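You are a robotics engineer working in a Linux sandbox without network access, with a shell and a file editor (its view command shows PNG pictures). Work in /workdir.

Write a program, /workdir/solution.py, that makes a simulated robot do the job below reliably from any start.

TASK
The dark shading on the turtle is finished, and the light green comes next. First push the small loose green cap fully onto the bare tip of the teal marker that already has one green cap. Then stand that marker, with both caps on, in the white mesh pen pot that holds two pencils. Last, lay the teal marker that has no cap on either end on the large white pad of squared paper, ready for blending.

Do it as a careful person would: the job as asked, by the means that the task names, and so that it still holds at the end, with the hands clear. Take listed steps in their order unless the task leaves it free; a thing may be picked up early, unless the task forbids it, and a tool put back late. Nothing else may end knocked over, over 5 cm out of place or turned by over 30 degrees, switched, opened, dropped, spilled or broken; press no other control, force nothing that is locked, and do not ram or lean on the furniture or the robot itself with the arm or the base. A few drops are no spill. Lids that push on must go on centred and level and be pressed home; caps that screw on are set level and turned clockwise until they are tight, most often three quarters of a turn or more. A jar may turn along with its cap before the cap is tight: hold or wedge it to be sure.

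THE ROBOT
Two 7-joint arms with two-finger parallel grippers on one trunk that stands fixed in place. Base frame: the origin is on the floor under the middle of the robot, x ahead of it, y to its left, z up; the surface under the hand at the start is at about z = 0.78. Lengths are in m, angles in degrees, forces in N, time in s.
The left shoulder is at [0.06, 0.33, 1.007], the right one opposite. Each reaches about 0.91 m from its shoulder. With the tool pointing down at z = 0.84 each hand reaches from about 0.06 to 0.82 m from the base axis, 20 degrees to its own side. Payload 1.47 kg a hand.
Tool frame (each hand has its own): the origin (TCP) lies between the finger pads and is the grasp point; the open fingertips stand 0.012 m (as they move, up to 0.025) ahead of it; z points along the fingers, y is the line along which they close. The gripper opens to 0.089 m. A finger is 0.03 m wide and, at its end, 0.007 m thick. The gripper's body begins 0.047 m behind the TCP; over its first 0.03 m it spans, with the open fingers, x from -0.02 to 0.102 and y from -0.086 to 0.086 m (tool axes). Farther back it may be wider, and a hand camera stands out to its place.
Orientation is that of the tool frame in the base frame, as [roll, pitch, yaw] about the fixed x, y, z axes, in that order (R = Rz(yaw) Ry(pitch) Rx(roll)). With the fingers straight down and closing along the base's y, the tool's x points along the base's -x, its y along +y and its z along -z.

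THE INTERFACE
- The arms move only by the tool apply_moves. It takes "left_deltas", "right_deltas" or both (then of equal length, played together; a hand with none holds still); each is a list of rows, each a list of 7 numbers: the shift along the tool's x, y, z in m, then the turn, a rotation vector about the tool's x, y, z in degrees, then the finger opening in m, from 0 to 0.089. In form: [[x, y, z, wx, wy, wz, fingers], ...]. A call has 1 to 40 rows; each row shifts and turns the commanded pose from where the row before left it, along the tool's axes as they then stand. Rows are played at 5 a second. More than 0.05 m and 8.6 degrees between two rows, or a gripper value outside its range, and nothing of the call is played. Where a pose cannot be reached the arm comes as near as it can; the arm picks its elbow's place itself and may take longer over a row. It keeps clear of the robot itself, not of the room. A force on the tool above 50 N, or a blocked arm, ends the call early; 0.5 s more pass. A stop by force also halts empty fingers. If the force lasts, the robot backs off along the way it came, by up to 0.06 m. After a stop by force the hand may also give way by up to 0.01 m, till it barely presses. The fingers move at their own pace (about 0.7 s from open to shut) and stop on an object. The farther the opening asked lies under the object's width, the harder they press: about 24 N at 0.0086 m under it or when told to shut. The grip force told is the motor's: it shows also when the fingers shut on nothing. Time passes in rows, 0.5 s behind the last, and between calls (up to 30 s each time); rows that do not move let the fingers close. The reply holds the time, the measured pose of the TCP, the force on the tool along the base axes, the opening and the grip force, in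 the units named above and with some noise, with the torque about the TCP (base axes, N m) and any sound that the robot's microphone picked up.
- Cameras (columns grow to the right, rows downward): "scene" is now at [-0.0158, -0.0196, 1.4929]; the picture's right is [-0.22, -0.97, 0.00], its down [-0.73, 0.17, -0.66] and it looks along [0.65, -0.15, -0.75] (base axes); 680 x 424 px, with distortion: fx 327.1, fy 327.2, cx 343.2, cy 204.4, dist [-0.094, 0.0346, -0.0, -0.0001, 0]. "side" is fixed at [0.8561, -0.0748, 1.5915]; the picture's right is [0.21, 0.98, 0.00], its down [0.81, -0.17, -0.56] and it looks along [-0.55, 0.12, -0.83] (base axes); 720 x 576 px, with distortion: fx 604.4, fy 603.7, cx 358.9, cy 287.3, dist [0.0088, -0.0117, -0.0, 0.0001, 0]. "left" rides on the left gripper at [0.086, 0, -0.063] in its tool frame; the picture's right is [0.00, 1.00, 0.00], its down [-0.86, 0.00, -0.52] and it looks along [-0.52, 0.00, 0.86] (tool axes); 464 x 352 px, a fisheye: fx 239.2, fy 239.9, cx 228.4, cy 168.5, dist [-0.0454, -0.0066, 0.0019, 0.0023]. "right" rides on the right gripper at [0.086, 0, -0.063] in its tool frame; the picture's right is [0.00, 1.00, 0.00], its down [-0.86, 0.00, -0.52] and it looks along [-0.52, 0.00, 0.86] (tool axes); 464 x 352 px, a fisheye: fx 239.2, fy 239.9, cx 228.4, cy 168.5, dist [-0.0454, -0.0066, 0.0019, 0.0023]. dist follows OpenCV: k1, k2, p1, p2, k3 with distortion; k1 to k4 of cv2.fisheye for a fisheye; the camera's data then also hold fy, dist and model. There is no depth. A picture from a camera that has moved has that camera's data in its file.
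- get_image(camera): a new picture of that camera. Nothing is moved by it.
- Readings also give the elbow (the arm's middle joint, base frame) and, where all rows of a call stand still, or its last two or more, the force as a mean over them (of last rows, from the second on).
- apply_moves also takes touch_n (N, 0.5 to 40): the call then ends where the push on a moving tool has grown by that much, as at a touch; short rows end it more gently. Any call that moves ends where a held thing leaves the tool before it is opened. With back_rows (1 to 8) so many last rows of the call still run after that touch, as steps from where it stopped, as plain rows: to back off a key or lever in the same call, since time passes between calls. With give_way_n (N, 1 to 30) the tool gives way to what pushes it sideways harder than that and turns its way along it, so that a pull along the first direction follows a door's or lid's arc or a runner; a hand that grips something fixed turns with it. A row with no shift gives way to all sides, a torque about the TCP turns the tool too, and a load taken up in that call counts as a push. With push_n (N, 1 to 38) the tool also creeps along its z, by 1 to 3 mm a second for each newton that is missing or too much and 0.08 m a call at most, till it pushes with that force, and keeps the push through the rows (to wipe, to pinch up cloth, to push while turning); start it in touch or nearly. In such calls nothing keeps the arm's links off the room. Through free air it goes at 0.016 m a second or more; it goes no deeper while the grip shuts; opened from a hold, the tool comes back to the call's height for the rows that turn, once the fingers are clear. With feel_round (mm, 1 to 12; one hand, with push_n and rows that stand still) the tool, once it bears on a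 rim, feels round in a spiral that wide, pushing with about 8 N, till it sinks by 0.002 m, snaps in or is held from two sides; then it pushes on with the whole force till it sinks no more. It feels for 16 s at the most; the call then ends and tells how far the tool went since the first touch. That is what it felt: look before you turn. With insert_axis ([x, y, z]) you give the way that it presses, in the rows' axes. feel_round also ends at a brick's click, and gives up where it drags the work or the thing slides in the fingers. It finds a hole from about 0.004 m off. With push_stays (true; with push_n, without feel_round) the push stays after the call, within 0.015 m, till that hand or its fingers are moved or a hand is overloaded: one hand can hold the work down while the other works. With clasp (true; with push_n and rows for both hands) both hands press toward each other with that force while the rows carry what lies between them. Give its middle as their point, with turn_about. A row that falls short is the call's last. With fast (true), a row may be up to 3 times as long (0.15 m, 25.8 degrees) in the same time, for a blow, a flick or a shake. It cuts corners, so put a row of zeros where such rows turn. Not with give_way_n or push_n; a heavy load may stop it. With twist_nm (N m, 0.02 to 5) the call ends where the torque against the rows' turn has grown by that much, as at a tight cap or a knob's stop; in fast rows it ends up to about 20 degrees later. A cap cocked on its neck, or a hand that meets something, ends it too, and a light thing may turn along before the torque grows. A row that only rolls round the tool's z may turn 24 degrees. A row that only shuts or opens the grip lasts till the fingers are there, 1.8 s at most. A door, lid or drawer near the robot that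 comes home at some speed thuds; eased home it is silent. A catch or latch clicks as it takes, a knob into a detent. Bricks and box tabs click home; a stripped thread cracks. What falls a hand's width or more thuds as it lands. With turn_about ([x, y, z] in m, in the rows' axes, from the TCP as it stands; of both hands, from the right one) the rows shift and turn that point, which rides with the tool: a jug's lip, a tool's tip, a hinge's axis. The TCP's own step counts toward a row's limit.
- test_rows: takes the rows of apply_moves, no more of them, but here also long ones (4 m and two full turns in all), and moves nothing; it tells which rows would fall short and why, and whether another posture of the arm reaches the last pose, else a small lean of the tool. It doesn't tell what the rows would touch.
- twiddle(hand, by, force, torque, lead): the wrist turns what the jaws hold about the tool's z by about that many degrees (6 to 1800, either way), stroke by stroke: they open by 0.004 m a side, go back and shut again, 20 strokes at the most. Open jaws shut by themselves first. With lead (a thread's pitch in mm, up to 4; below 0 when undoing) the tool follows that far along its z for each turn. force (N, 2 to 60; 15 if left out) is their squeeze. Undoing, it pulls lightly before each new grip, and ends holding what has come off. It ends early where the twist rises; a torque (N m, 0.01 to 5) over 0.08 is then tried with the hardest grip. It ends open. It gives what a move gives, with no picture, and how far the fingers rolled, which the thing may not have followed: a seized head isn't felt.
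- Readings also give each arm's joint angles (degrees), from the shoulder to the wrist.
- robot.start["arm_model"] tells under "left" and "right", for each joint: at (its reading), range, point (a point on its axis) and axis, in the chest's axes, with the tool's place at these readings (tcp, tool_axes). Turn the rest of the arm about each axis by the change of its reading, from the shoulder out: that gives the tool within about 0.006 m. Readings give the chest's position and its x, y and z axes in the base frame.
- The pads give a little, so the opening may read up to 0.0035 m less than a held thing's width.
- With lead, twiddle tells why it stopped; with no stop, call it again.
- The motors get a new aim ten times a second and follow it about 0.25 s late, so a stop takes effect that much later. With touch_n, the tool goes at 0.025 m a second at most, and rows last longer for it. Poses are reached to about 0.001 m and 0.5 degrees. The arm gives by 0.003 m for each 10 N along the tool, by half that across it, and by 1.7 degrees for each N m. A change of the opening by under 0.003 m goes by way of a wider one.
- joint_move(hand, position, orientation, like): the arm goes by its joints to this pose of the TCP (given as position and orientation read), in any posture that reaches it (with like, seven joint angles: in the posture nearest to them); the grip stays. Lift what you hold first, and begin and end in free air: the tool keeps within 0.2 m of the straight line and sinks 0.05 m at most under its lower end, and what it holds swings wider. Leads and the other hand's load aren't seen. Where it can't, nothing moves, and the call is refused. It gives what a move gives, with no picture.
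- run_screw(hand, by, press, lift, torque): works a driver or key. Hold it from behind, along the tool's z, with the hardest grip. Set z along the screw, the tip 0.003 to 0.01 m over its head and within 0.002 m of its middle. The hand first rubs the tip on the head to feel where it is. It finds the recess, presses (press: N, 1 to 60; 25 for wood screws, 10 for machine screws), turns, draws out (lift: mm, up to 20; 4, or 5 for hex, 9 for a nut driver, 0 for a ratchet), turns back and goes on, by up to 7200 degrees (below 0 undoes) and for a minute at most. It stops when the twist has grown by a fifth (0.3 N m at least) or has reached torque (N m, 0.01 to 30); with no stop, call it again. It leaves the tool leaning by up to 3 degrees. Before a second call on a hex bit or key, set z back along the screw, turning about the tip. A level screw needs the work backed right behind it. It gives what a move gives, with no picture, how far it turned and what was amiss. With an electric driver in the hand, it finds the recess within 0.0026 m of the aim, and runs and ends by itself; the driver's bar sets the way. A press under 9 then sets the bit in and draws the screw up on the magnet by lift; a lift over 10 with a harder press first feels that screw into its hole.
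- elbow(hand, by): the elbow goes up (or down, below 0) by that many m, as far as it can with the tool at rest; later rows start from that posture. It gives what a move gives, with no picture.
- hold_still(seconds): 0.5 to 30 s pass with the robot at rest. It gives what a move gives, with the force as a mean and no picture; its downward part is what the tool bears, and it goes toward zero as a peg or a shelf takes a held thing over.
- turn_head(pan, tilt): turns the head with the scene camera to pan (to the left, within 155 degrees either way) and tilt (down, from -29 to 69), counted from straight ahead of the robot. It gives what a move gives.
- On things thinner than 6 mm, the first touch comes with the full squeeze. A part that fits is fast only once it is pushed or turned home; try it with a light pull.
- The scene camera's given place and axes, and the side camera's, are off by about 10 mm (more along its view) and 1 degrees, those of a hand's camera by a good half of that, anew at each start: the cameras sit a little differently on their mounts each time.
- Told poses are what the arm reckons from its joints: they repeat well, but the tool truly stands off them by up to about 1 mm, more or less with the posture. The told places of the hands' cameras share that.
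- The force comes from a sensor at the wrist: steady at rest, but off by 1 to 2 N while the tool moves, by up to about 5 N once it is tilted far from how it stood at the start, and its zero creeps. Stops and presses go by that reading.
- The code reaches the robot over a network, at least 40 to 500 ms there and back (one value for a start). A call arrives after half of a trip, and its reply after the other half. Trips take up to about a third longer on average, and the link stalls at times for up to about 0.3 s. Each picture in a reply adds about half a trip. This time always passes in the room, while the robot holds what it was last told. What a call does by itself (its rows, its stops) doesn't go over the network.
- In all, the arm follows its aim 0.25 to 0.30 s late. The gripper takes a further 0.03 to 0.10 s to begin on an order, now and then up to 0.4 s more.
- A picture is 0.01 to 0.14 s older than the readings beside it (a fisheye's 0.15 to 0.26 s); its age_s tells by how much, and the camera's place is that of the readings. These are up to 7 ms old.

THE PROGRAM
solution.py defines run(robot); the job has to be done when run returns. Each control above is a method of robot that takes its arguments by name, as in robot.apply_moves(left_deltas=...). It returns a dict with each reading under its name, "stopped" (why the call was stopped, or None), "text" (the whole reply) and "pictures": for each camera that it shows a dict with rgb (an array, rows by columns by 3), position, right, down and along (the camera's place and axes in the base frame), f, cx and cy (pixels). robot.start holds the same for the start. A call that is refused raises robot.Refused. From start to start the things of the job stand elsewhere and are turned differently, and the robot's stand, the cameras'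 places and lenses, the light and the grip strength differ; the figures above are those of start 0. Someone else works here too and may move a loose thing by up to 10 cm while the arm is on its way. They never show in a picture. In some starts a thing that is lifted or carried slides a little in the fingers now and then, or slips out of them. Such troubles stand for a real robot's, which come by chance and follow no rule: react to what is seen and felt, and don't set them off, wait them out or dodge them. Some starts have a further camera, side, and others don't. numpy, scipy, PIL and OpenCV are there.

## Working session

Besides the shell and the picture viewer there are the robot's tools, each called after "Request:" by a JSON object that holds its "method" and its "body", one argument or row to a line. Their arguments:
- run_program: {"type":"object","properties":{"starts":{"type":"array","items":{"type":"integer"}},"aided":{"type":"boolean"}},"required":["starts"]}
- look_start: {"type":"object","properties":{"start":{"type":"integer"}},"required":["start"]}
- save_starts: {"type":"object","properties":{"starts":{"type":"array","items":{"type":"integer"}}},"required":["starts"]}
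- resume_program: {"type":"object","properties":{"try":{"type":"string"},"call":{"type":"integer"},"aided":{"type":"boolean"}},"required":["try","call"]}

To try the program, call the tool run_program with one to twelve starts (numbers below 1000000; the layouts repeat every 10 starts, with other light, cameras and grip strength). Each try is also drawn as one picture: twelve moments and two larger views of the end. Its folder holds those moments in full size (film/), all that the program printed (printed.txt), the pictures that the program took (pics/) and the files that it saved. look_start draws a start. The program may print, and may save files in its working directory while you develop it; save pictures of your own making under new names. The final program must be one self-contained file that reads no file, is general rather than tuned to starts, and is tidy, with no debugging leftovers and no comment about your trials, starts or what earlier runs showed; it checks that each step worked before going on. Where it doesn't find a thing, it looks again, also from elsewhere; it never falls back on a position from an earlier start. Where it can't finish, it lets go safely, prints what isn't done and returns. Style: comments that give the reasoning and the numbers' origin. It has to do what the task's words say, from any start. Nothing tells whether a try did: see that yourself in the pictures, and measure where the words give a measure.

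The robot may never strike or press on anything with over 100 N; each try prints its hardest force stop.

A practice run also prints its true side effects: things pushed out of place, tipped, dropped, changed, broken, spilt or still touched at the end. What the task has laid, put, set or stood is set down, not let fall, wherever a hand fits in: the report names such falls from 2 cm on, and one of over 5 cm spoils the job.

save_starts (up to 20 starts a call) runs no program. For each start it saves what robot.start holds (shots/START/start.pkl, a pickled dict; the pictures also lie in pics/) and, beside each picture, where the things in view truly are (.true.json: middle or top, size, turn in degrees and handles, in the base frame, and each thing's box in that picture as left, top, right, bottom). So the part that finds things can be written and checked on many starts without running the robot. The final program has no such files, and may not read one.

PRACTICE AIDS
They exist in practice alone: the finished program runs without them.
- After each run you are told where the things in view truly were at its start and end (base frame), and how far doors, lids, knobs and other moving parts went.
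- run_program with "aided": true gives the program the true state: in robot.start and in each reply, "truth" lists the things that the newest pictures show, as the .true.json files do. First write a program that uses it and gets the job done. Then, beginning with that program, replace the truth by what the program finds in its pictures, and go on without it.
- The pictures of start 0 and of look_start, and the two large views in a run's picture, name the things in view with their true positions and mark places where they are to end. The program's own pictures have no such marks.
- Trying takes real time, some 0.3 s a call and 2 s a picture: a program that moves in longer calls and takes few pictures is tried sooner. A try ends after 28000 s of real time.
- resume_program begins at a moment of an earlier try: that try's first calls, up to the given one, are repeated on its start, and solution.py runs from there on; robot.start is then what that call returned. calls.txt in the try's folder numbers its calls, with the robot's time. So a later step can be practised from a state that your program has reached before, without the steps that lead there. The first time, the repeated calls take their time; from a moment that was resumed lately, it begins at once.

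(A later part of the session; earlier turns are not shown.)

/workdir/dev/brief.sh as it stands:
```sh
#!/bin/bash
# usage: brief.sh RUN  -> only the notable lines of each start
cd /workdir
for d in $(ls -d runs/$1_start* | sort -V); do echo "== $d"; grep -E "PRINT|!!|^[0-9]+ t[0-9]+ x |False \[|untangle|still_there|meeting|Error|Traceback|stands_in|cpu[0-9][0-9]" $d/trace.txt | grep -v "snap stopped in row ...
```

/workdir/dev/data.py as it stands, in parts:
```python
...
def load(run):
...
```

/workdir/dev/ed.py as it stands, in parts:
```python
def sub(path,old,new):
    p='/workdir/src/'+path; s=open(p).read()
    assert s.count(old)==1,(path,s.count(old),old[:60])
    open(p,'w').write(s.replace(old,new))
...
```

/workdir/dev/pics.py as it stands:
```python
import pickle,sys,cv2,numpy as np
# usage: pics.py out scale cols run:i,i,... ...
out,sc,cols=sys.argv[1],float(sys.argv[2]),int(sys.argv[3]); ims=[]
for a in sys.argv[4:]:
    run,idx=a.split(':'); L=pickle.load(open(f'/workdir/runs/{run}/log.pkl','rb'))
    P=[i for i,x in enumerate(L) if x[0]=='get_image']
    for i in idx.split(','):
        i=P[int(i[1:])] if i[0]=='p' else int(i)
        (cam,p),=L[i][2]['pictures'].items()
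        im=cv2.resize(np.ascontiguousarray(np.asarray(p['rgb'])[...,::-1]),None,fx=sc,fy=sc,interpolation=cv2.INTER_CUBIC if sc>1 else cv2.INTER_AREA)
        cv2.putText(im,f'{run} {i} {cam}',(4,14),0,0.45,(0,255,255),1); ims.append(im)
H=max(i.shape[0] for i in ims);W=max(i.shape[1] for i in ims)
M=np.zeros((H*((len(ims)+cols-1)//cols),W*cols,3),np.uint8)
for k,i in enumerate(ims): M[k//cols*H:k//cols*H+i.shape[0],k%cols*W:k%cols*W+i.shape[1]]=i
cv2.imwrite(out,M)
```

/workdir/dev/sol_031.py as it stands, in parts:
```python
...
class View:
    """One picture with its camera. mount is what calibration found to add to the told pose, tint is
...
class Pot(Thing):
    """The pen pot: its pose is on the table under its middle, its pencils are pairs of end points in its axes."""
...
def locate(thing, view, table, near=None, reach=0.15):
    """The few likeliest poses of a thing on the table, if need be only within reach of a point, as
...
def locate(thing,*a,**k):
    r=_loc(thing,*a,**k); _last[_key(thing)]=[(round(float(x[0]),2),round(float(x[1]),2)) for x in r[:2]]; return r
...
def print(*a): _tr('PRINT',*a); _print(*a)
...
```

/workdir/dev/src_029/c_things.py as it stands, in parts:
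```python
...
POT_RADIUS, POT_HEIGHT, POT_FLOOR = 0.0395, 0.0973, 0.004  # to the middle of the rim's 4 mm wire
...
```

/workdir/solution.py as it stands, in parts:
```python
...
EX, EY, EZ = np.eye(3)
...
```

```bash
cd /workdir; cp solution.py dev/sol_031.py; for d in $(ls -d runs/031_start* | sort -V); do echo "== $d"; awk '/snap/{f=1} /stands_in/{print; f=0} f' $d/trace.txt | grep -v -E "snap|fingers|withdraw" | cut -c1-150; done; dev/brief.sh 031 | grep -v -E "stands_in True|meeting"
```

```text
== runs/031_start600
86 t170 hold  M slid[-0.9,0.1,1.3] -0.1d err[-1.5,1.2,-1.2] 1deg
89 t182 hold  M slid[-0.0,0.6,0.3] 0.0d err[-0.6,-1.4,-2.5] 1deg
90 t182 sight pot True [(0.68,0.33)] [316.0,-197.0,829.0] err[0.8,0.3,0.1] 0deg  
93 t196 feel right 2.5 True left 8.7  [-0.4, 0.1, 0.3]
97 t202 sight pot True [(0.6,0.0)] [315.0,-197.0,829.0] err[0.0,-0.5,0.1] 0deg  
97 t202 stands_in True err[1.9,-1.2,-0.5] 2deg
== runs/031_start602
69 t133 hold  M slid[0.2,-0.4,-0.2] 0.2d err[-0.0,0.0,-1.3] 1deg
72 t143 hold  M slid[-1.5,0.2,0.3] -0.2d err[-1.4,-1.8,-1.0] 0deg
73 t143 sight pot True [(0.67,0.36)] [379.0,-389.0,828.0] err[0.3,-1.5,-0.4] 0deg  
76 t157 feel right 2.5 True left 11.4  [-0.1, 0.2, 0.0]
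80 t162 sight pot True [(0.63,0.0)] [379.0,-390.0,828.0] err[0.0,-1.7,-0.4] 0deg  
80 t162 stands_in True err[-3.5,-2.4,1.2] 4deg
== runs/031_start603
59 t135 hold  M slid[0.1,0.0,0.5] 0.4d err[-0.5,0.7,-0.2] 0deg
62 t146 hold  M slid[-2.1,0.4,1.6] -0.2d err[-1.6,0.1,-1.9] 0deg
63 t146 sight pot True [(0.62,0.34)] [466.0,-246.0,829.0] err[-0.7,-0.0,0.3] 0deg  
66 t161 feel right 2.5 True left 9.5  [-0.4, -0.1, 0.6]
70 t167 sight pot True [(0.59,0.0),(0.2,0.0)] [465.0,-247.0,829.0] err[-1.7,-1.3,0.3] 0deg unclear 
72 t172 sight pot True [(0.65,0.28)] [467.0,-246.0,829.0] err[0.0,0.5,0.3] 0deg  
72 t172 stands_in True err[-0.7,-0.4,1.2] 3deg
== runs/031_start604
65 t130 hold  M slid[0.7,0.6,1.9] -0.3d err[-1.8,1.8,-2.0] 0deg
69 t144 hold  M slid[-6.6,-0.0,5.3] 2.7d err[3.1,-5.7,-5.6] 2deg
70 t144 sight pot True [(0.65,0.3)] [378.0,-79.0,829.0] err[0.3,0.2,0.2] 0deg  
73 t159 feel right 2.5 True left 6.1  [0.6, 0.2, 0.8]
77 t166 sight pot True [(0.62,0.0)] [379.0,-80.0,829.0] err[0.5,-0.5,0.2] 0deg  
77 t166 stands_in True err[4.6,-16.7,-0.5] 20deg
== runs/031_start605
77 t166 hold  M slid[0.1,-0.3,-0.7] 1.0d err[-1.2,0.5,0.8] 1deg
81 t178 hold  M slid[1.2,0.3,-1.5] -0.5d err[0.4,2.1,0.5] 1deg
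82 t178 sight pot False [] TRUE [352.0,-260.0,780.0]   
84 t184 sight pot False [(0.41,0.0)] TRUE [352.0,-260.0,780.0]   
86 t187 clue pot [(0.64, 0.0)] ['[354.0,-256.0]'] true [352.0,-260.0]
89 t194 sight pot False [(0.4,0.0)] TRUE [352.0,-260.0,780.0]   
91 t197 sight pot False [] TRUE [352.0,-260.0,780.0]   
93 t200 sight pot False [] TRUE [352.0,-260.0,780.0]   
95 t202 sight pot False [(0.18,0.0)] TRUE [352.0,-260.0,780.0]   
97 t205 sight pot False [] TRUE [352.0,-260.0,780.0]   
101 t220 sight pot True [(0.67,0.0)] [350.0,-261.0,829.0] err[-1.7,-1.0,0.4] 0deg unclear 
104 t225 sight pot True [(0.39,0.33)] [351.0,-261.0,829.0] err[-1.0,-0.7,0.4] 0deg  
106 t229 hold  M slid[0.2,0.2,0.4] 0.0d err[-0.8,-1.3,0.8] 0deg
109 t244 feel right 2.5 True left 11.7  [0.0, -0.3, 0.7]
113 t251 sight pot True [(0.68,0.0)] [352.0,-260.0,829.0] err[-0.2,-0.5,0.4] 0deg  
113 t251 stands_in True err[4.3,-5.2,2.2] 6deg
== runs/031_start606
60 t122 hold  M slid[-0.4,-0.5,-0.1] 0.9d err[-0.6,0.5,-0.6] 0deg
64 t136 hold  M slid[-2.0,0.1,1.6] 0.2d err[-0.9,-1.7,-2.1] 1deg
65 t136 sight pot True [(0.68,0.35)] [437.0,-352.0,829.0] err[-0.5,-1.5,0.2] 0deg  
68 t150 feel right 2.5 True left 10.2  [0.7, 0.8, 0.5]
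72 t156 sight pot True [(0.61,0.0)] [438.0,-352.0,829.0] err[0.0,-2.0,0.2] 0deg unclear 
74 t160 sight pot True [(0.62,0.3)] [437.0,-352.0,829.0] err[-0.7,-1.5,0.2] 0deg  
74 t160 stands_in True err[1.8,-1.6,-1.0] 3deg
== runs/031_start607
56 t114 hold  M slid[0.0,-0.2,0.2] -0.1d err[-0.8,0.4,-1.4] 0deg
60 t126 hold  M slid[-0.1,-0.6,-0.0] 0.2d err[-0.1,0.9,-0.4] 0deg
61 t126 sight pot True [(0.68,0.35)] [368.0,-356.0,829.0] err[0.8,0.2,0.1] 0deg unclear 
64 t141 feel right 2.5 True left 11.4  [-0.3, -0.1, 0.0]
68 t146 sight pot True [(0.64,0.0)] [367.0,-355.0,829.0] err[-0.2,0.7,0.1] 0deg unclear 
70 t151 sight pot True [(0.68,0.32)] [367.0,-356.0,829.0] err[0.0,0.5,0.1] 0deg  
70 t151 stands_in True err[-12.1,-10.1,0.5] 17deg
== runs/031_start608
55 t117 hold  M slid[0.7,-0.4,0.2] -2.7d err[-0.1,1.1,-0.9] 1deg
59 t133 hold  M slid[1.4,0.6,3.0] -1.6d err[-2.1,-0.4,-4.2] 1deg
60 t133 sight pot True [(0.67,0.33)] [496.0,-146.0,828.0] err[-1.2,-0.7,-0.4] 0deg unclear 
63 t149 feel right 2.5 True left 8.6  [-0.1, 0.0, 0.7]
67 t155 sight pot True [(0.63,0.0)] [496.0,-147.0,828.0] err[-1.2,-1.5,-0.4] 0deg  
67 t155 stands_in True err[2.3,-0.1,0.5] 1deg
== runs/031_start609
66 t167 hold  M slid[-0.9,0.4,1.1] -0.1d err[0.2,0.7,-1.1] 0deg
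69 t180 hold  M slid[-2.3,-0.3,1.4] 0.2d err[-0.9,-0.9,-1.3] 0deg
70 t180 sight pot True [(0.67,0.28)] [292.0,-124.0,829.0] err[0.5,0.5,0.0] 0deg  
73 t197 feel right 2.5 True left 10.1  [0.1, -0.4, 0.6]
77 t203 sight pot True [(0.65,0.0)] [291.0,-124.0,829.0] err[0.3,0.5,0.0] 0deg  
77 t203 stands_in True err[1.1,-2.5,0.4] 2deg
== runs/031_start5411
58 t134 hold  M slid[-0.0,0.5,1.1] -0.2d err[0.2,1.1,-1.1] 1deg
61 t146 hold  M slid[-2.4,-0.3,1.5] -0.1d err[-2.0,-0.1,-2.2] 0deg
62 t146 sight pot True [(0.67,0.35)] [401.0,-114.0,828.0] err[-0.8,-0.7,-0.3] 0deg unclear 
65 t162 feel right 2.5 True left 9.9  [0.3, -0.6, 0.3]
69 t167 sight pot True [(0.61,0.0)] [401.0,-114.0,828.0] err[-1.3,-0.7,-0.3] 0deg unclear 
72 t180 sight pot True [(0.57,0.28)] [403.0,-114.0,828.0] err[1.0,-1.2,-0.3] 0deg  
72 t180 stands_in True err[2.7,-0.9,-0.8] 1deg
== runs/031_start600
20 t40 sight B False [] TRUE [360.0,145.0,786.0]   
28 t59 sight B False [] TRUE [360.0,145.0,786.0]   
30 t63 sight B False [] TRUE [360.0,145.0,786.0]   
32 t67 sight B False [] TRUE [360.0,145.0,786.0]   
34 t72 sight B False [] TRUE [360.0,145.0,786.0]   
36 t77 sight B False [] TRUE [360.0,145.0,786.0]   
38 t80 sight B False [(0.36,0.0),(0.35,0.0)] TRUE [360.0,145.0,786.0]   
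44 t89 sight C False [(0.72,0.0),(0.72,0.0)] TRUE [420.0,-80.0,780.0]   
49 t102 sight C False [(0.63,0.0),(0.63,0.0)] TRUE [420.0,-80.0,780.0]   
== runs/031_start602
23 t47 sight C False [(0.71,0.0),(0.71,0.0)]    
29 t62 sight C False [(0.61,0.0),(0.6,0.0)]    
32 t68 sight C False [(0.71,0.0),(0.71,0.0)]    
== runs/031_start603
== runs/031_start604
22 t43 sight C False [(0.69,-0.0),(0.68,0.0)]    
28 t60 sight C False [(0.64,0.0),(0.63,0.0)]    
41 t88 sight pot False [(0.13,0.3)] TRUE [378.0,-79.0,780.0]   
81 t176 sight pot False [] TRUE [378.0,-79.0,780.0]   
== runs/031_start605
24 t51 sight C False [(0.74,0.0),(0.73,0.0)] TRUE [420.0,-30.0,780.0]   
31 t69 sight C False [(0.63,0.0),(0.63,0.0)]    
50 t110 !!  stopped in row 9 (right hand): the held thing left the tool; the commanded pose is now the 
50 t110 PRINT While capping the marker: the loose cap slipped out of the fingers.
82 t178 sight pot False [] TRUE [352.0,-260.0,780.0]   
84 t184 sight pot False [(0.41,0.0)] TRUE [352.0,-260.0,780.0]   
89 t194 sight pot False [(0.4,0.0)] TRUE [352.0,-260.0,780.0]   
91 t197 sight pot False [] TRUE [352.0,-260.0,780.0]   
93 t200 sight pot False [] TRUE [352.0,-260.0,780.0]   
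95 t202 sight pot False [(0.18,0.0)] TRUE [352.0,-260.0,780.0]   
97 t205 sight pot False [] TRUE [352.0,-260.0,780.0]   
== runs/031_start606
== runs/031_start607
== runs/031_start608
33 t72 sight pot False [(0.38,0.0)] TRUE [497.0,-145.0,780.0]   
== runs/031_start609
27 t70 sight C False [(0.72,-0.0),(0.72,-0.0)] TRUE [420.0,-80.0,780.0]   
32 t87 sight C False [(0.63,-0.0),(0.63,0.0)]    
== runs/031_start5411
```

```bash
cd /workdir; (python dev/replay.py 031 031_start600 031_start602 031_start603 031_start604 031_start5411 & python dev/replay.py 031 031_start605 031_start606 031_start607 031_start608 031_start609; wait); cat > dev/t62.py <<'E'
import sys,pickle,glob,numpy as np,cv2,importlib.util
spec=importlib.util.spec_from_file_location('solution','/workdir/dev/sol_031.py'); S=importlib.util.module_from_spec(spec); sys.modules['solution']=S; spec.loader.exec_module(S)
k=int(sys.argv[1]); out=[]
for f in sorted(glob.glob('/workdir/dev/rec/*.pkl'))[k::2]:
  for r in pickle.load(open(f,'rb')):
    if r['loads']: continue
    P=r['known'].get('pot',r['things'].get('pot'))
    if P is None: continue
    v=S.View(r['pic'],r['mount'],r['tint'],r['screens'])
    for fit,_,T in S.locate(S.Pot('p'),v,r['table']):
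        out.append((f[17:-4],r['i'],fit,np.linalg.norm((T-P)[:2,3]),T[:2,3],bool(r['hands'][r['hand']]['load'])))
pickle.dump(out,open(f'/tmp/pot{k}.pkl','wb'))
E
(timeout 500 python dev/t62.py 0 & timeout 500 python dev/t62.py 1; wait); python - <<'E'
import pickle,numpy as np
o=pickle.load(open('/tmp/pot0.pkl','rb'))+pickle.load(open('/tmp/pot1.pkl','rb'))
bad=sorted([x for x in o if x[3]>0.006],key=lambda x:-x[2])
for x in bad[:25]: print(x[0],x[1],round(x[2],2),round(x[3],3),np.round(x[4],2),x[5])
g=np.array([x[2] for x in o if x[3]<=0.006]); print(len(g),len(bad),np.histogram(g,np.arange(0.1,0.85,0.05))[0])
E
```

```text
031_start600 118 119 35
031_start602 102 103 28
031_start603 92 93 24
031_start604 98 99 27
031_start5411 95 96 24
031_start605 134 135 38
031_start606 96 97 25
031_start607 92 93 24
031_start608 88 89 23
031_start609 97 98 26
017_start23 26 0.57 0.006 [ 0.47 -0.25] False
015_start10 142 0.56 0.006 [ 0.32 -0.19] False
015_start11 38 0.52 0.006 [ 0.4  -0.12] False
019_start106 47 0.48 0.006 [ 0.44 -0.36] False
015_start10 234 0.4 0.007 [ 0.32 -0.19] False
031_start608 33 0.38 0.008 [ 0.5  -0.15] False
015_start11 36 0.37 0.007 [ 0.4  -0.12] False
015_start10 262 0.37 0.006 [ 0.31 -0.2 ] False
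020_start116 27 0.33 0.006 [ 0.44 -0.36] False
015_start14 358 0.28 0.555 [ 0.76 -0.49] False
019_start109 80 0.26 0.313 [ 0.6  -0.09] True
031_start609 89 0.25 0.313 [ 0.6  -0.09] True
020_start118 86 0.25 0.259 [ 0.75 -0.06] True
015_start10 170 0.24 0.486 [ 0.66 -0.54] False
031_start600 40 0.24 0.227 [ 0.47 -0.03] False
015_start14 281 0.24 0.464 [ 0.62 -0.48] False
020_start117 80 0.24 0.394 [ 0.56 -0.01] True
015_start14 327 0.24 0.464 [ 0.62 -0.49] False
020_start110 69 0.23 0.443 [ 0.74 -0.07] False
015_start11 19 0.23 0.153 [ 0.55 -0.1 ] False
019_start108 80 0.23 0.201 [ 0.68 -0.06] True
015_start16 44 0.23 0.294 [ 0.55 -0.08] False
031_start606 21 0.23 0.186 [ 0.57 -0.48] False
030_start5411 19 0.22 0.156 [ 0.56 -0.1 ] False
015_start14 403 0.22 0.342 [ 0.68 -0.26] False
327 317 [ 0  4 11  8  9 16 14 17 24 41 59 93 27  4]
```

```bash
cd /workdir; python - <<'E'
import pickle,numpy as np
o=pickle.load(open('/tmp/pot0.pkl','rb'))+pickle.load(open('/tmp/pot1.pkl','rb'))
for x in sorted([x for x in o if x[3]<0.02 and 0.3<x[2]<0.5],key=lambda x:x[2]): print(x[0],x[1],round(x[2],2),round(x[3]*1e3,1),x[5],end=' | ')
E
python dev/pics.py v/a.png 1 3 031_start605:82,84,89,101,104,106
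```

```text
031_start5411 94 0.3 1.3 False | 015_start10 185 0.3 0.8 False | 019_start101 34 0.31 2.3 False | 021_start118 64 0.32 1.8 True | 030_start5411 88 0.32 2.5 False | 015_start18 80 0.32 3.5 False | 021_start148 129 0.32 4.0 False | 015_start18 137 0.33 1.1 False | 020_start116 27 0.33 6.1 False | 015_start11 27 0.34 5.1 False | 015_start18 24 0.35 4.7 False | 021_start118 112 0.36 1.8 True | 021_start128 115 0.37 4.9 True | 015_start10 262 0.37 6.0 False | 015_start11 36 0.37 6.6 False | 019_start101 81 0.37 0.2 True | 015_start11 91 0.37 3.0 True | 021_start138 39 0.37 3.7 False | 031_start608 33 0.38 8.3 False | 031_start604 28 0.38 2.7 False | 031_start5411 21 0.38 3.0 False | 015_start10 139 0.38 5.9 False | 031_start608 79 0.39 3.6 True | 015_start15 71 0.39 4.9 False | 030_start5411 81 0.39 2.5 True | 030_start5411 21 0.39 3.3 False | 031_start605 104 0.39 0.4 True | 015_start14 34 0.4 3.0 False | 031_start605 89 0.4 0.8 True | 015_start10 234 0.4 7.0 False | 031_start605 84 0.41 1.3 True | 020_start118 22 0.41 3.1 False | 021_start118 42 0.41 1.7 False | 031_start5411 75 0.41 2.1 False | 021_start138 96 0.41 2.1 True | 019_start105 88 0.42 1.5 False | 020_start118 86 0.42 3.1 True | 015_start18 20 0.43 1.9 False | 021_start128 39 0.43 1.6 False | 015_start10 76 0.43 5.1 False | 015_start15 88 0.43 4.5 False | 019_start101 20 0.43 1.3 False | 019_start104 84 0.44 1.3 False | 031_start605 115 0.45 4.3 False | 021_start118 22 0.45 2.0 False | 020_start117 70 0.45 1.5 False | 020_start117 87 0.46 1.4 False | 021_start148 205 0.46 2.0 True | 015_start10 36 0.47 2.3 False | 019_start100 74 0.47 4.7 False | 015_start19 86 0.47 2.4 False | 019_start106 47 0.48 6.0 False | 019_start109 22 0.48 1.6 False | 020_start110 35 0.48 0.6 False | 017_start30 36 0.48 4.3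 False | 020_start118 66 0.49 0.9 True | 015_start10 80 0.49 4.3 False | 015_start10 107 0.49 3.9 False | 015_start18 147 0.5 1.3 True | 021_start148 39 0.5 1.4 False | 021_start138 76 0.5 3.1 True | 020_start118 41 0.5 0.9 False | 
```

View /workdir/v/a.png

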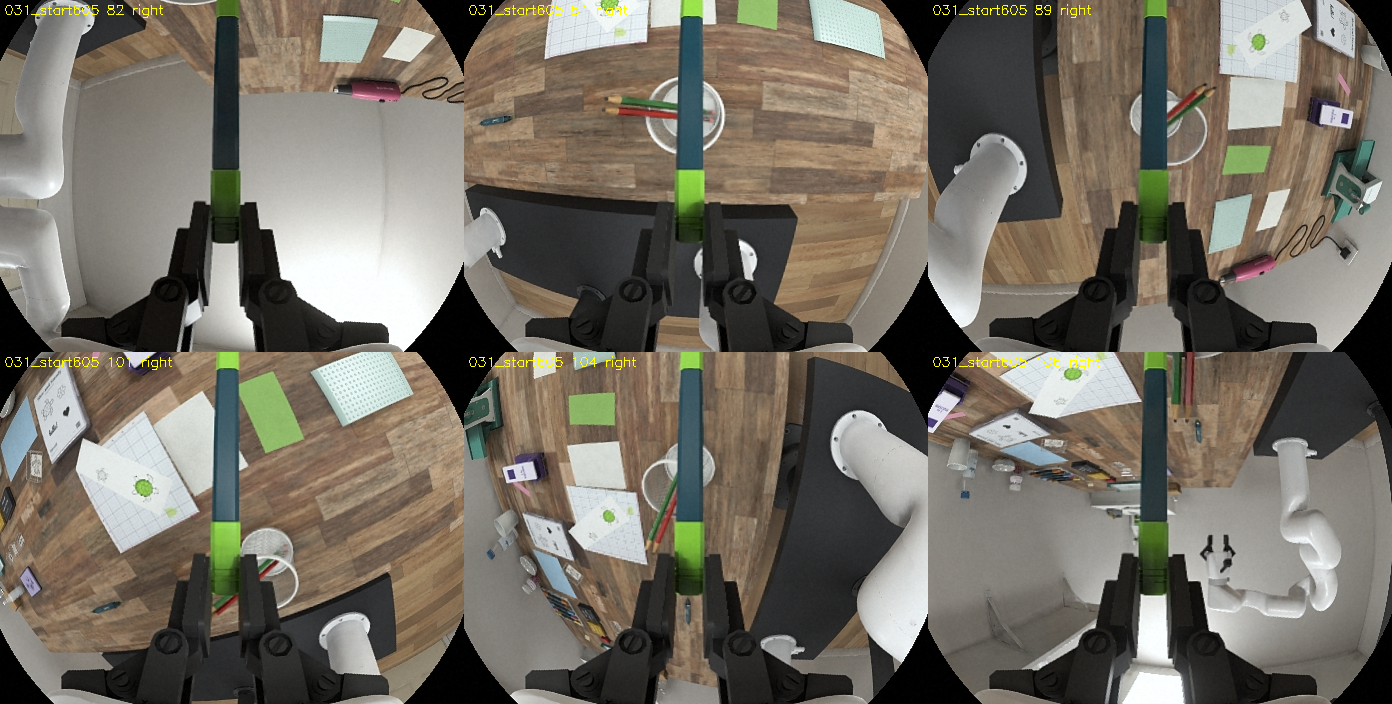

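```bash
cd /workdir && grep -n "sure" src/*.py | head -30 && cat dev/build.sh && cat dev/ed.py && wc -l src/*.py
```

```text
src/b_cam.py:40:        """How surely each pixel is TEAL, GREEN, WHITE and RED, from 0 to 1. With white paper at (0, 0),
src/b_cam.py:41:        (log R/G, log B/G) measures (0.18, -0.19) for the wood, (-0.1 to -0.8, 0.1) for a barrel,
src/b_cam.py:44:        # The exposure changes from picture to picture, so brightness is counted from the wood in this one.
src/c_things.py:4:# Sizes were measured in calibrated close-up pictures. A marker's z axis points to its brush tip
src/c_things.py:44:    sure is above what anything else on the table reaches; and study(), to take in the details."""
src/c_things.py:71:    play, sure = 4, 0.45
src/c_things.py:170:    play, sure = 24, 0.68
src/c_things.py:221:    middle, play, sure = EZ * POT_HEIGHT / 2, 0, 0.45
src/c_things.py:292:    play, sure = 5, 0.6
src/e_arm.py:106:        self.table = 0.78  # as told; calibration measures it
src/f_find.py:59:        return [apply(T, thing.middle) for fit, _, T in locate(thing, view, self.rig.table) if fit > 0.5 * thing.sure][:4]
src/f_find.py:67:                    if overlap and other_fit / rival.sure > fit / pen.sure:
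src/f_find.py:75:            if fit < 0.7 * thing.sure or fit + support < thing.sure:
src/f_find.py:159:    def measure_holds(self, hands, cameras=None):
src/f_find.py:160:        """Measures how these hands hold their loads, which can slide and swivel between the pads.
src/f_find.py:194:        if not self.measure_holds(hands):
src/g_job.py:170:        self.finder.measure_holds([hand])
src/g_job.py:345:            self.finder.measure_holds([capper], rig.hands)
#!/bin/bash
# usage: build.sh [extra dev files]
cd /workdir; cat src/*.py "$@" > solution.py; python -c "import solution" && wc -l solution.py
def sub(path,old,new):
    p='/workdir/src/'+path; s=open(p).read()
    assert s.count(old)==1,(path,s.count(old),old[:60])
    open(p,'w').write(s.replace(old,new))
def between(path,a,b,new):
    p='/workdir/src/'+path; s=open(p).read()
    i=s.index(a); j=s.index(b,i) if b else len(s)
    open(p,'w').write(s[:i]+new+s[j:])
  192 src/a_geom.py
  195 src/b_cam.py
  326 src/c_things.py
   75 src/d_see.py
  283 src/e_arm.py
  225 src/f_find.py
  446 src/g_job.py
 1742 total
```

```bash
cd /workdir && sed -n 205,326p src/c_things.py && sed -n 40,130p src/f_find.py
```

```text
    def study(self, view):
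        """Its outline is the same from both ends; the grooves tell them apart. Seen steeply, as on a cap
        that stands, they may not show at all, but a cap hardly ever comes to stand mouth up."""
        super().study(view)
        if abs(self.pose[2, 2]) > 0.7:
            # Fingers would jam on its corners. Gloss can hide these in one picture, so all that showed it count.
            self.flats = self.flats * (len(self.views) > 1) + self.corners(view)
            self.pose = frame(self.pose[:3, 3], self.pose[:3, 2], heading(np.angle(self.flats, deg=True) / 4))
        evidence = sum(map(self.grooves, self.views)) + 0.02 * self.pose[2, 2]
        self.clear = abs(evidence) > 0.008
        if evidence < 0:
            self.pose = self.pose @ shift(EZ * CAP_LENGTH) @ turn(EY, 180)


class Pot(Thing):
    """The pen pot: its pose is on the table under its middle, its pencils are pairs of end points in its axes."""
    middle, play, sure = EZ * POT_HEIGHT / 2, 0, 0.45
    pencils = ()

    def own_balls(self):
        ring = heading(np.arange(0, 360, 12)) * POT_RADIUS
        wall = np.concatenate([ring + EZ * z for z in POT_HEIGHT * np.array([1, 0.7, 0.4, 0.1])])
        parts = [np.insert(wall, 3, 0.002, 1)]
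        parts += [np.insert(np.linspace(*ends, 22), 3, PENCIL_RADIUS, 1) for ends in self.pencils]
        return np.concatenate(parts)

    def guesses(self, view, table):
        return planar(spots_of(WHITE, view, table, 0.004, 11), [0])

    def score(self, poses, view):
        """The mesh hardly shows; the rim is a white ring and the foot a white disc."""
        ring = heading(np.arange(0, 360, 10))

        def white(radius, z):
            return view.sample(apply(poses, ring * radius + EZ * z), view.colours)[..., WHITE]

        def band(z, values):
            return mean_in_sight(values, view.shows(apply(poses, ring * POT_RADIUS + EZ * z)), 24)

        rim = white(POT_RADIUS, POT_HEIGHT) - (white(POT_RADIUS + 0.005, POT_HEIGHT) + white(POT_RADIUS - 0.005, POT_HEIGHT)) / 2
        foot = white(POT_RADIUS - 0.001, 0.009) - white(POT_RADIUS + 0.006, 0.006)  # its wall is 9 mm high
        return np.sqrt(np.maximum(band(POT_HEIGHT, rim), 0) * np.maximum(band(0, foot), 0))

    def study(self, view):
        """Finds the red and the green pencil, which lean side by side from the floor's edge over the
        opposite rim. Keeps what it knew if they don't show well."""
        reach = POT_RADIUS - 0.0045 - PENCIL_RADIUS
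        offsets, yaws = np.arange(-0.016, 0.0161, 0.002), np.arange(0, 360, 3)
        chord = np.sqrt(reach ** 2 - offsets ** 2)
        feet = np.column_stack([-chord, offsets, 0 * chord + POT_FLOOR + PENCIL_RADIUS])
        slopes = unit(np.column_stack([2 * chord, 0 * chord, POT_HEIGHT - feet[:, 2]]))
        # The mesh pales their lower parts, and their upper ends are sharpened.
        points = feet[:, None] + slopes[:, None] * np.linspace(0.04, PENCIL_LENGTH - 0.025, 16)[:, None]
        points = apply(self.pose @ planar([np.zeros(3)], yaws), points.reshape(-1, 3)).reshape(len(yaws), len(offsets), -1, 3)
        across = np.cross(unit(points - view.pose[:3, 3]), unit(points[:, :, -1:] - points[:, :, :1]))
        stripes = [view.sample(points + unit(across) * by, view.colours) for by in (-0.002, 0.002, -0.008, 0.008)]
        # A pencil that points at the camera would fit any speck of its colour, so its seen length counts too.
        fit = (stripes[0] + stripes[1]) / 2 * (1 - (stripes[2] + stripes[3]) / 2) * ramp(np.linalg.norm(across, axis=-1, keepdims=True), 0, 0.6)
        fit = np.array([mean_in_sight(fit[..., colour], view.shows(points), 12) for colour in (RED, GREEN)])
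        # Seen from the side, the offset across the pot hardly shows; small ones are likelier.
        fit -= 300 * offsets ** 2
        both = fit.max(2).sum(0)
        self.clear = both.max() > 0.6
        if self.clear:
            spin = turn(EZ, yaws[both.argmax()])
            self.pencils = [apply(spin, [feet[i], feet[i] + slopes[i] * PENCIL_LENGTH]) for i in fit[:, both.argmax()].argmax(1)]


def border(length, width):
    """Points round a level rectangle, and the way outward at each."""
    steps = np.linspace(-0.46, 0.46, 10)[:, None]
    sides = [(out, np.cross(EZ, out)) for out in (EX, EY, -EX, -EY)]
    return (np.vstack([(out / 2 + along * steps) * [length, width, 0] for out, along in sides]),
            np.repeat([out for out, _ in sides], len(steps), 0))


def paper_edge(view, poses, points, outward, creamier):
    """How well each point lies on the edge of white paper, which may lie on other paper that is
    less creamy (creamier = 1) or more so (-1); pad and card differ by 0.04 in log(R / B)."""
    pixels = [view.project(apply(poses, points + outward * way)) for way in (-1, 1)]
    white = [pick(view.colours, at)[..., WHITE] for at in pixels]
    cream = [log_colour(pick(view.rgb, at)) @ [1, -1, 0] for at in pixels]
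    return white[0] * np.maximum(1 - white[1], 0.6 * ramp(creamier * (cream[0] - cream[1]), 0.01, 0.04))


class Pad(Thing):
    """The pad: its pose is at the middle of its top, card is the pose of the turtle card in its axes."""
    play, sure = 5, 0.6
    card = None

    def guesses(self, view, table):
        return planar(spots_of(WHITE, view, table + PAD_HEIGHT, 0.012, 5), np.arange(0, 90, 10))

    def score(self, poses, view):
        """A white square of its size, with the turtle on it and with wood or creamier card round it."""
        points, outward = border(PAD_SIDE, PAD_SIDE)
        # Wide margins find it, narrow ones place it.
        edge = np.mean([paper_edge(view, poses, points, outward * margin, -1) for margin in (0.003, 0.007, 0.013)], 0)
        edge *= view.sample(apply(poses, points * 0.7), view.colours)[..., WHITE]
        face = apply(poses, Chart((-0.08, -0.08), (0.08, 0.08), 0, 0.02).points.reshape(-1, 3))
        turtle = view.sample(face, view.colours)[..., GREEN].max(1)
        return mean_in_sight(edge, view.shows(apply(poses, points)), 30) * (0.7 + 0.3 * (turtle > 0.5))

    def study(self, view):
        """Finds the card by the turtle's shell and by its edges, in the best of the last pictures."""
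        points, outward = border(CARD_LENGTH, CARD_WIDTH)
        ring = heading(np.arange(0, 360, 30))

        def score(poses, view):
            green = [view.sample(apply(poses, EX * TURTLE + ring * radius), view.colours)[..., GREEN].mean(1) for radius in (0.01, 0.019)]
            edge = paper_edge(view, poses, points, outward * 0.004, 1) + view.sample(apply(poses, points * 0.9), view.colours)[..., WHITE]
            return (green[0] - green[1]) * mean_in_sight(edge / 2, view.shows(apply(poses, points)), 36)

        best, self.card = 0.3, None
        for view in self.views:
            shells = spots_of(GREEN, view, self.pose[2, 3], 0.005)
            poses = planar(shells[np.linalg.norm(shells - self.pose[:3, 3], axis=1) < PAD_SIDE * 0.7], np.arange(0, 360, 5)) @ shift(-EX * TURTLE)
            if len(poses):
                fit, T = climb(lambda stack: score(stack, view), poses[score(poses, view).argmax()], self.middle, EZ, 0.004, 3)
                if fit > best:
                    best, self.card = fit, inverse(self.pose) @ T
        self.clear = self.card is not None
                for hand, group in zip(rig.hands, groups):
                    group.append(rig.look(hand))
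            mounts, table, agreed = calibrate(groups, rig.table)
            if agreed.min() > 100:
                break
        rig.table = table
        for hand, mount, group in zip(rig.hands, mounts, groups):
            hand.mount, hand.tint = mount, wood_tint(group, table)

    def overview(self):
        """The head camera's view, with the arms out of it."""
        for hand in self.rig.hands:
            self.rig.withdraw(hand)
        view = View(self.rig.robot.get_image(camera="scene")["pictures"]["scene"])
        view.tint = wood_tint([view], self.rig.table)
        return view

    def likenesses(self, thing, view):
        """The places where a view has something like the thing, the likeliest first."""
        return [apply(T, thing.middle) for fit, _, T in locate(thing, view, self.rig.table) if fit > 0.5 * thing.sure][:4]

    def mistaken(self, pen, T, fit, view):
        """Whether what fits a pen at pose T is rather one of the other pens, or a part of it."""
        for rival in self.rig.things:
            if isinstance(rival, Pen) and rival is not pen and not self.rig.hand_with(rival):
                for other_fit, _, R in locate(rival, view, self.rig.table, apply(T, pen.middle), 0.08)[:1]:
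                    overlap = gaps(move_balls([T], pen.own_balls()), move_balls(R, rival.own_balls()))[0] < -HALF
                    if overlap and other_fit / rival.sure > fit / pen.sure:
                        return True
        return False

    def sight(self, thing, view, near=None):
        """Looks for a thing in a view, near a point or else near where it was; tells whether it is there."""
        was = None if thing.pose is None else apply(thing.pose, thing.middle)
        for fit, support, T in locate(thing, view, self.rig.table, was if near is None else near):
            if fit < 0.7 * thing.sure or fit + support < thing.sure:
                continue
            anew = was is None or np.linalg.norm(apply(T, thing.middle) - was) > 0.012
            if anew and isinstance(thing, Pen) and self.mistaken(thing, T, fit, view):
                continue
            thing.pose, thing.views = T, ([] if anew else thing.views[-2:]) + [view]
            thing.study(view)
            return True
        return False

    def find_again(self, thing, hand):
        """Checks from where a hand is that a thing hasn't gone; someone else works here too."""
        view = self.rig.look(hand)
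        if not self.sight(thing, view):
            thing.lose()
        # The pot is the one tall thing that the hands work round, so any good view of it is used.
        for pot in self.rig.things:
            if isinstance(pot, Pot) and pot is not thing and pot.pose is not None and view.shows(apply(pot.pose, pot.middle)):
                self.sight(pot, view)
        return thing.pose is not None

    def still_there(self, pen, hand):
        """Whether a pen is where it was, now that the open fingers are round it and hide much of it."""
        view = self.rig.look(hand)
        T, = fit_outlines([(pen, shift(apply(pen.pose, pen.middle)), [0.002, 0.002, 0.001, 0.01, 0.01, 0.03])], [view], 10)
        return pen.score(T[None], view, alone=False)[0] > 0.4

    def look_over(self, point):
        """A view down on a point of the table from a side not yet tried, or None if no hand gets there."""
        rig, options = self.rig, []
        target = np.array([*point[:2], rig.table])
        for hand in rig.hands:
            hand.opening = hand.opening if hand.load else OPEN
            outward = unit(target[:2] - hand.chain.points[0, :2])
            leans = np.repeat([0, 15, 30], 12)
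            poses = np.array([downward(target, 30 * i, outward * lean) for i, lean in enumerate(leans)])
            poses[:, 2, 3] += rig.table + TALL + 0.01 - lowest(move_balls(poses, hand.own_balls()))
            # The middle of what the fingers leave of the picture is 18 degrees off the tool's z, seen from the camera's place.
            cameras, rays = apply(poses, [[0.086, 0, -0.063]])[:, 0], poses[:, :3, :3] @ unit([-0.325, 0, 1])
            distances = (rig.table - cameras[:, 2]) / rays[:, 2]
            moves = target - cameras - rays * distances[:, None]
            poses[:, :3, 3] += moves
            # A hand with a load had better keep still, but on its own side it would be in the other's way.
            in_the_way = bool(rig.other(hand).load) and target[1] * hand.side < -0.2
            cost = rig.effort(hand, poses) + 15 * distances + 3 * bool(hand.load) + 20 * in_the_way
            for seen in self.viewpoints:
                cost += 3 * np.exp(-np.sum((cameras + moves - seen) ** 2, 1) / 0.08 ** 2)
            options.append((cost.min(), hand, poses[cost.argmin()]))
        cost, hand, goal = min(options, key=lambda option: option[0])
        if np.isinf(cost):
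            return None
        rig.go(hand, goal)
        view = rig.look(hand)
        self.viewpoints.append(view.pose[:3, 3])
        return view
```

```bash
cd /workdir && cat src/d_see.py && sed -n 35,68p src/c_things.py
```

```text
# ---------------------------------------------------------------- finding things in pictures

def locate(thing, view, table, near=None, reach=0.15):
    """The few likeliest poses of a thing on the table, if need be only within reach of a point, as
    (score, support, pose), the best first. Support is what the pictures before this one add to it."""
    def support(poses):
        return sum(0.5 * thing.score(poses, earlier) / len(thing.views) for earlier in thing.views)

    def both(poses):
        return thing.score(poses, view) + support(poses)

    poses = thing.guesses(view, table)
    if thing.pose is not None:
        poses = np.concatenate([poses, [thing.pose]])
    if near is not None:
        poses = poses[np.linalg.norm((apply(poses, [thing.middle])[:, 0] - near)[:, :2], axis=1) < reach]
    middles = apply(poses, [thing.middle])[:, 0]
    scores = np.concatenate([[]] + [thing.score(poses[i:i + 2000], view) for i in range(0, len(poses), 2000)])
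    found = []
    while len(found) < 6 and scores.max(initial=0) > 0.15:
        i = scores.argmax()
        alike = (np.linalg.norm(middles - middles[i], axis=1) < 0.03) & (poses[:, :3, 2] @ poses[i, :3, 2] > 0.5)
        starts = poses[np.argsort(-scores * alike)[:min(100, alike.sum())]]
        total, T = climb(both, starts[both(starts).argmax()], thing.middle, EZ, 0.004, thing.play)
        own = thing.score(T[None], view)[0]
        found.append((own, total - own, T))
        scores[alike] = 0
    return sorted(found, key=lambda option: -option[0] - option[1])


def edges_near(pen, T, view, reach):
    """Where the picture has the edges of a pen that is about at pose T, to a quarter of a pixel: the
    points of its outline that have one within reach pixels, the edges' pixels and the way outward."""
    points, outward, colour, _ = pen.outline(T[None], view)
    rim = apply(T, points[0])
    pixels = view.project(rim)
    normal = unit(view.project(apply(T, points[0] + outward[0] * 0.001)) - pixels)
    offsets = np.arange(-reach, reach + 0.1, 0.25)

    def across(image, by):
        return pick(image, pixels[:, None] + normal[:, None] * (offsets + by)[:, None])

    # The colour classes tell which edge is the pen's; the steepest change of the plain picture tells where it is.
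    inside, outside = (across(view.colours, by)[np.arange(len(colour)), :, colour] for by in (-1.5, 2.5))
    merit = np.linalg.norm(across(view.rgb, 0.7) - across(view.rgb, -0.7), axis=-1) * np.minimum(2 * inside, 1) * (1 - outside)
    best = merit.argmax(1)
    good = (merit.max(1) > 8) & (best > 0) & (best < len(offsets) - 1) & view.shows(rim + unit(view.pose[:3, 3] - rim) * 0.003)
    good &= pen.profile(points[0, :, 2])[0] > 0.0012  # the very tips blur away and would seem too short
    return points[0, good], (pixels + normal * offsets[best, None])[good], normal[good]


def fit_outlines(pens, views, reach=6):
    """Poses that lay the outlines of pens exactly on the edges in the views, which are up to reach pixels
    away. Each comes as (pen, some axes, how far it is likely to be shifted along and turned about these)."""
    # After calibration each view may still be off by 0.4 mm and 0.1 degrees, and blur moves its edges by up to half a pixel.
    spread = np.concatenate([play for *_, play in pens] + [[0.0004] * 3 + [0.002] * 3 + [0.4]] * len(views))
    x = np.zeros(len(spread))

    def poses(x):
        return [axes @ nudge(x[6 * i:]) @ inverse(axes) @ pen.pose for i, (pen, axes, _) in enumerate(pens)]

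    def misses(x):
        Ts, slack, found = poses(x), x[6 * len(pens):].reshape(-1, 7), []
        for (i, k), (points, pixels, normal) in zip(pairs, edges):
            T = views[k].pose @ nudge(slack[k]) @ inverse(views[k].pose) @ Ts[i]
            found.append(np.sum((views[k].project(apply(T, points)) - pixels) * normal, 1) + slack[k, 6])
        return np.concatenate(found)

    pairs = list(itertools.product(range(len(pens)), range(len(views))))
    for pixels in np.geomspace(reach, 2, 7):
        edges = [edges_near(pens[i][0], poses(x)[i], views[k], pixels) for i, k in pairs]
        x = robust_fit(lambda v: misses(v) / (0.3 * pixels), x, spread, 1, 3)
    return poses(x)

def mean_in_sight(values, shown, least=1):
    """The mean of the values in sight along the last axis; thinned with zeros if fewer than least are."""
    return np.sum(values * shown, -1) / np.maximum(np.sum(shown, -1), least)


class Thing:
    """Something of the job. Each kind offers guesses(), a stack of poses at which a picture might show
    it, which are good to play degrees; score(), how well the picture bears each out, from 0 to about 1, where
    sure is above what anything else on the table reaches; and study(), to take in the details."""
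    middle = np.zeros(3)

    def __init__(self, name):
        self.name = name
        self.pose = None  # while its place isn't known
        self.last = None  # its pose before that, unless it fell
        self.clue = None  # where its middle was last, or where the head's camera saw it
        self.views = []  # the last pictures that showed it, since it was last touched
        self.clear = True  # whether these showed its details

    def own_balls(self):
        """Balls that cover what of it stands in a hand's way, in its own axes."""
        return np.zeros((0, 4))

    def balls(self):
        """The same in the base frame. While its place is in doubt, the hands keep off where it was."""
        T = self.last if self.pose is None else self.pose
        return np.zeros((0, 4)) if T is None else move_balls(T, self.own_balls())

    def lose(self):
        if self.pose is not None:
            self.pose, self.last, self.clue, self.views = None, self.pose, apply(self.pose, self.middle), []
```

```bash
cd /workdir/dev && python -c "
from ed import sub
sub('c_things.py','middle, play, sure = EZ * POT_HEIGHT / 2, 0, 0.45','middle, play, sure = EZ * POT_HEIGHT / 2, 0, 0.38')
" && cd .. && dev/build.sh && cp solution.py dev/sol_032.py && rm -rf dev/src_032 && cp -r src dev/src_032 && diff dev/sol_029.py solution.py; grep -n "open(\|trace\|truth\|pickle\|imwrite" solution.py
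```

```text
1742 solution.py
608c608
<     middle, play, sure = EZ * POT_HEIGHT / 2, 0, 0.45
---
>     middle, play, sure = EZ * POT_HEIGHT / 2, 0, 0.38
1664c1664,1669
<         return np.array(places), np.array(cost)
---
>         places, cost, hand = np.array(places), np.array(cost), self.rig.hand_with(self.marker)
>         # The foot's place is known to 1 mm along the line that the fingers close along, but only to 5 mm
>         # across it. So that line had best run from the pencils to the rim, where there is least room.
>         if hand:
>             cost += 1 - np.abs(places[:, :3, :3] @ hand.hold[1, :3] @ side)
>         return places, cost
```

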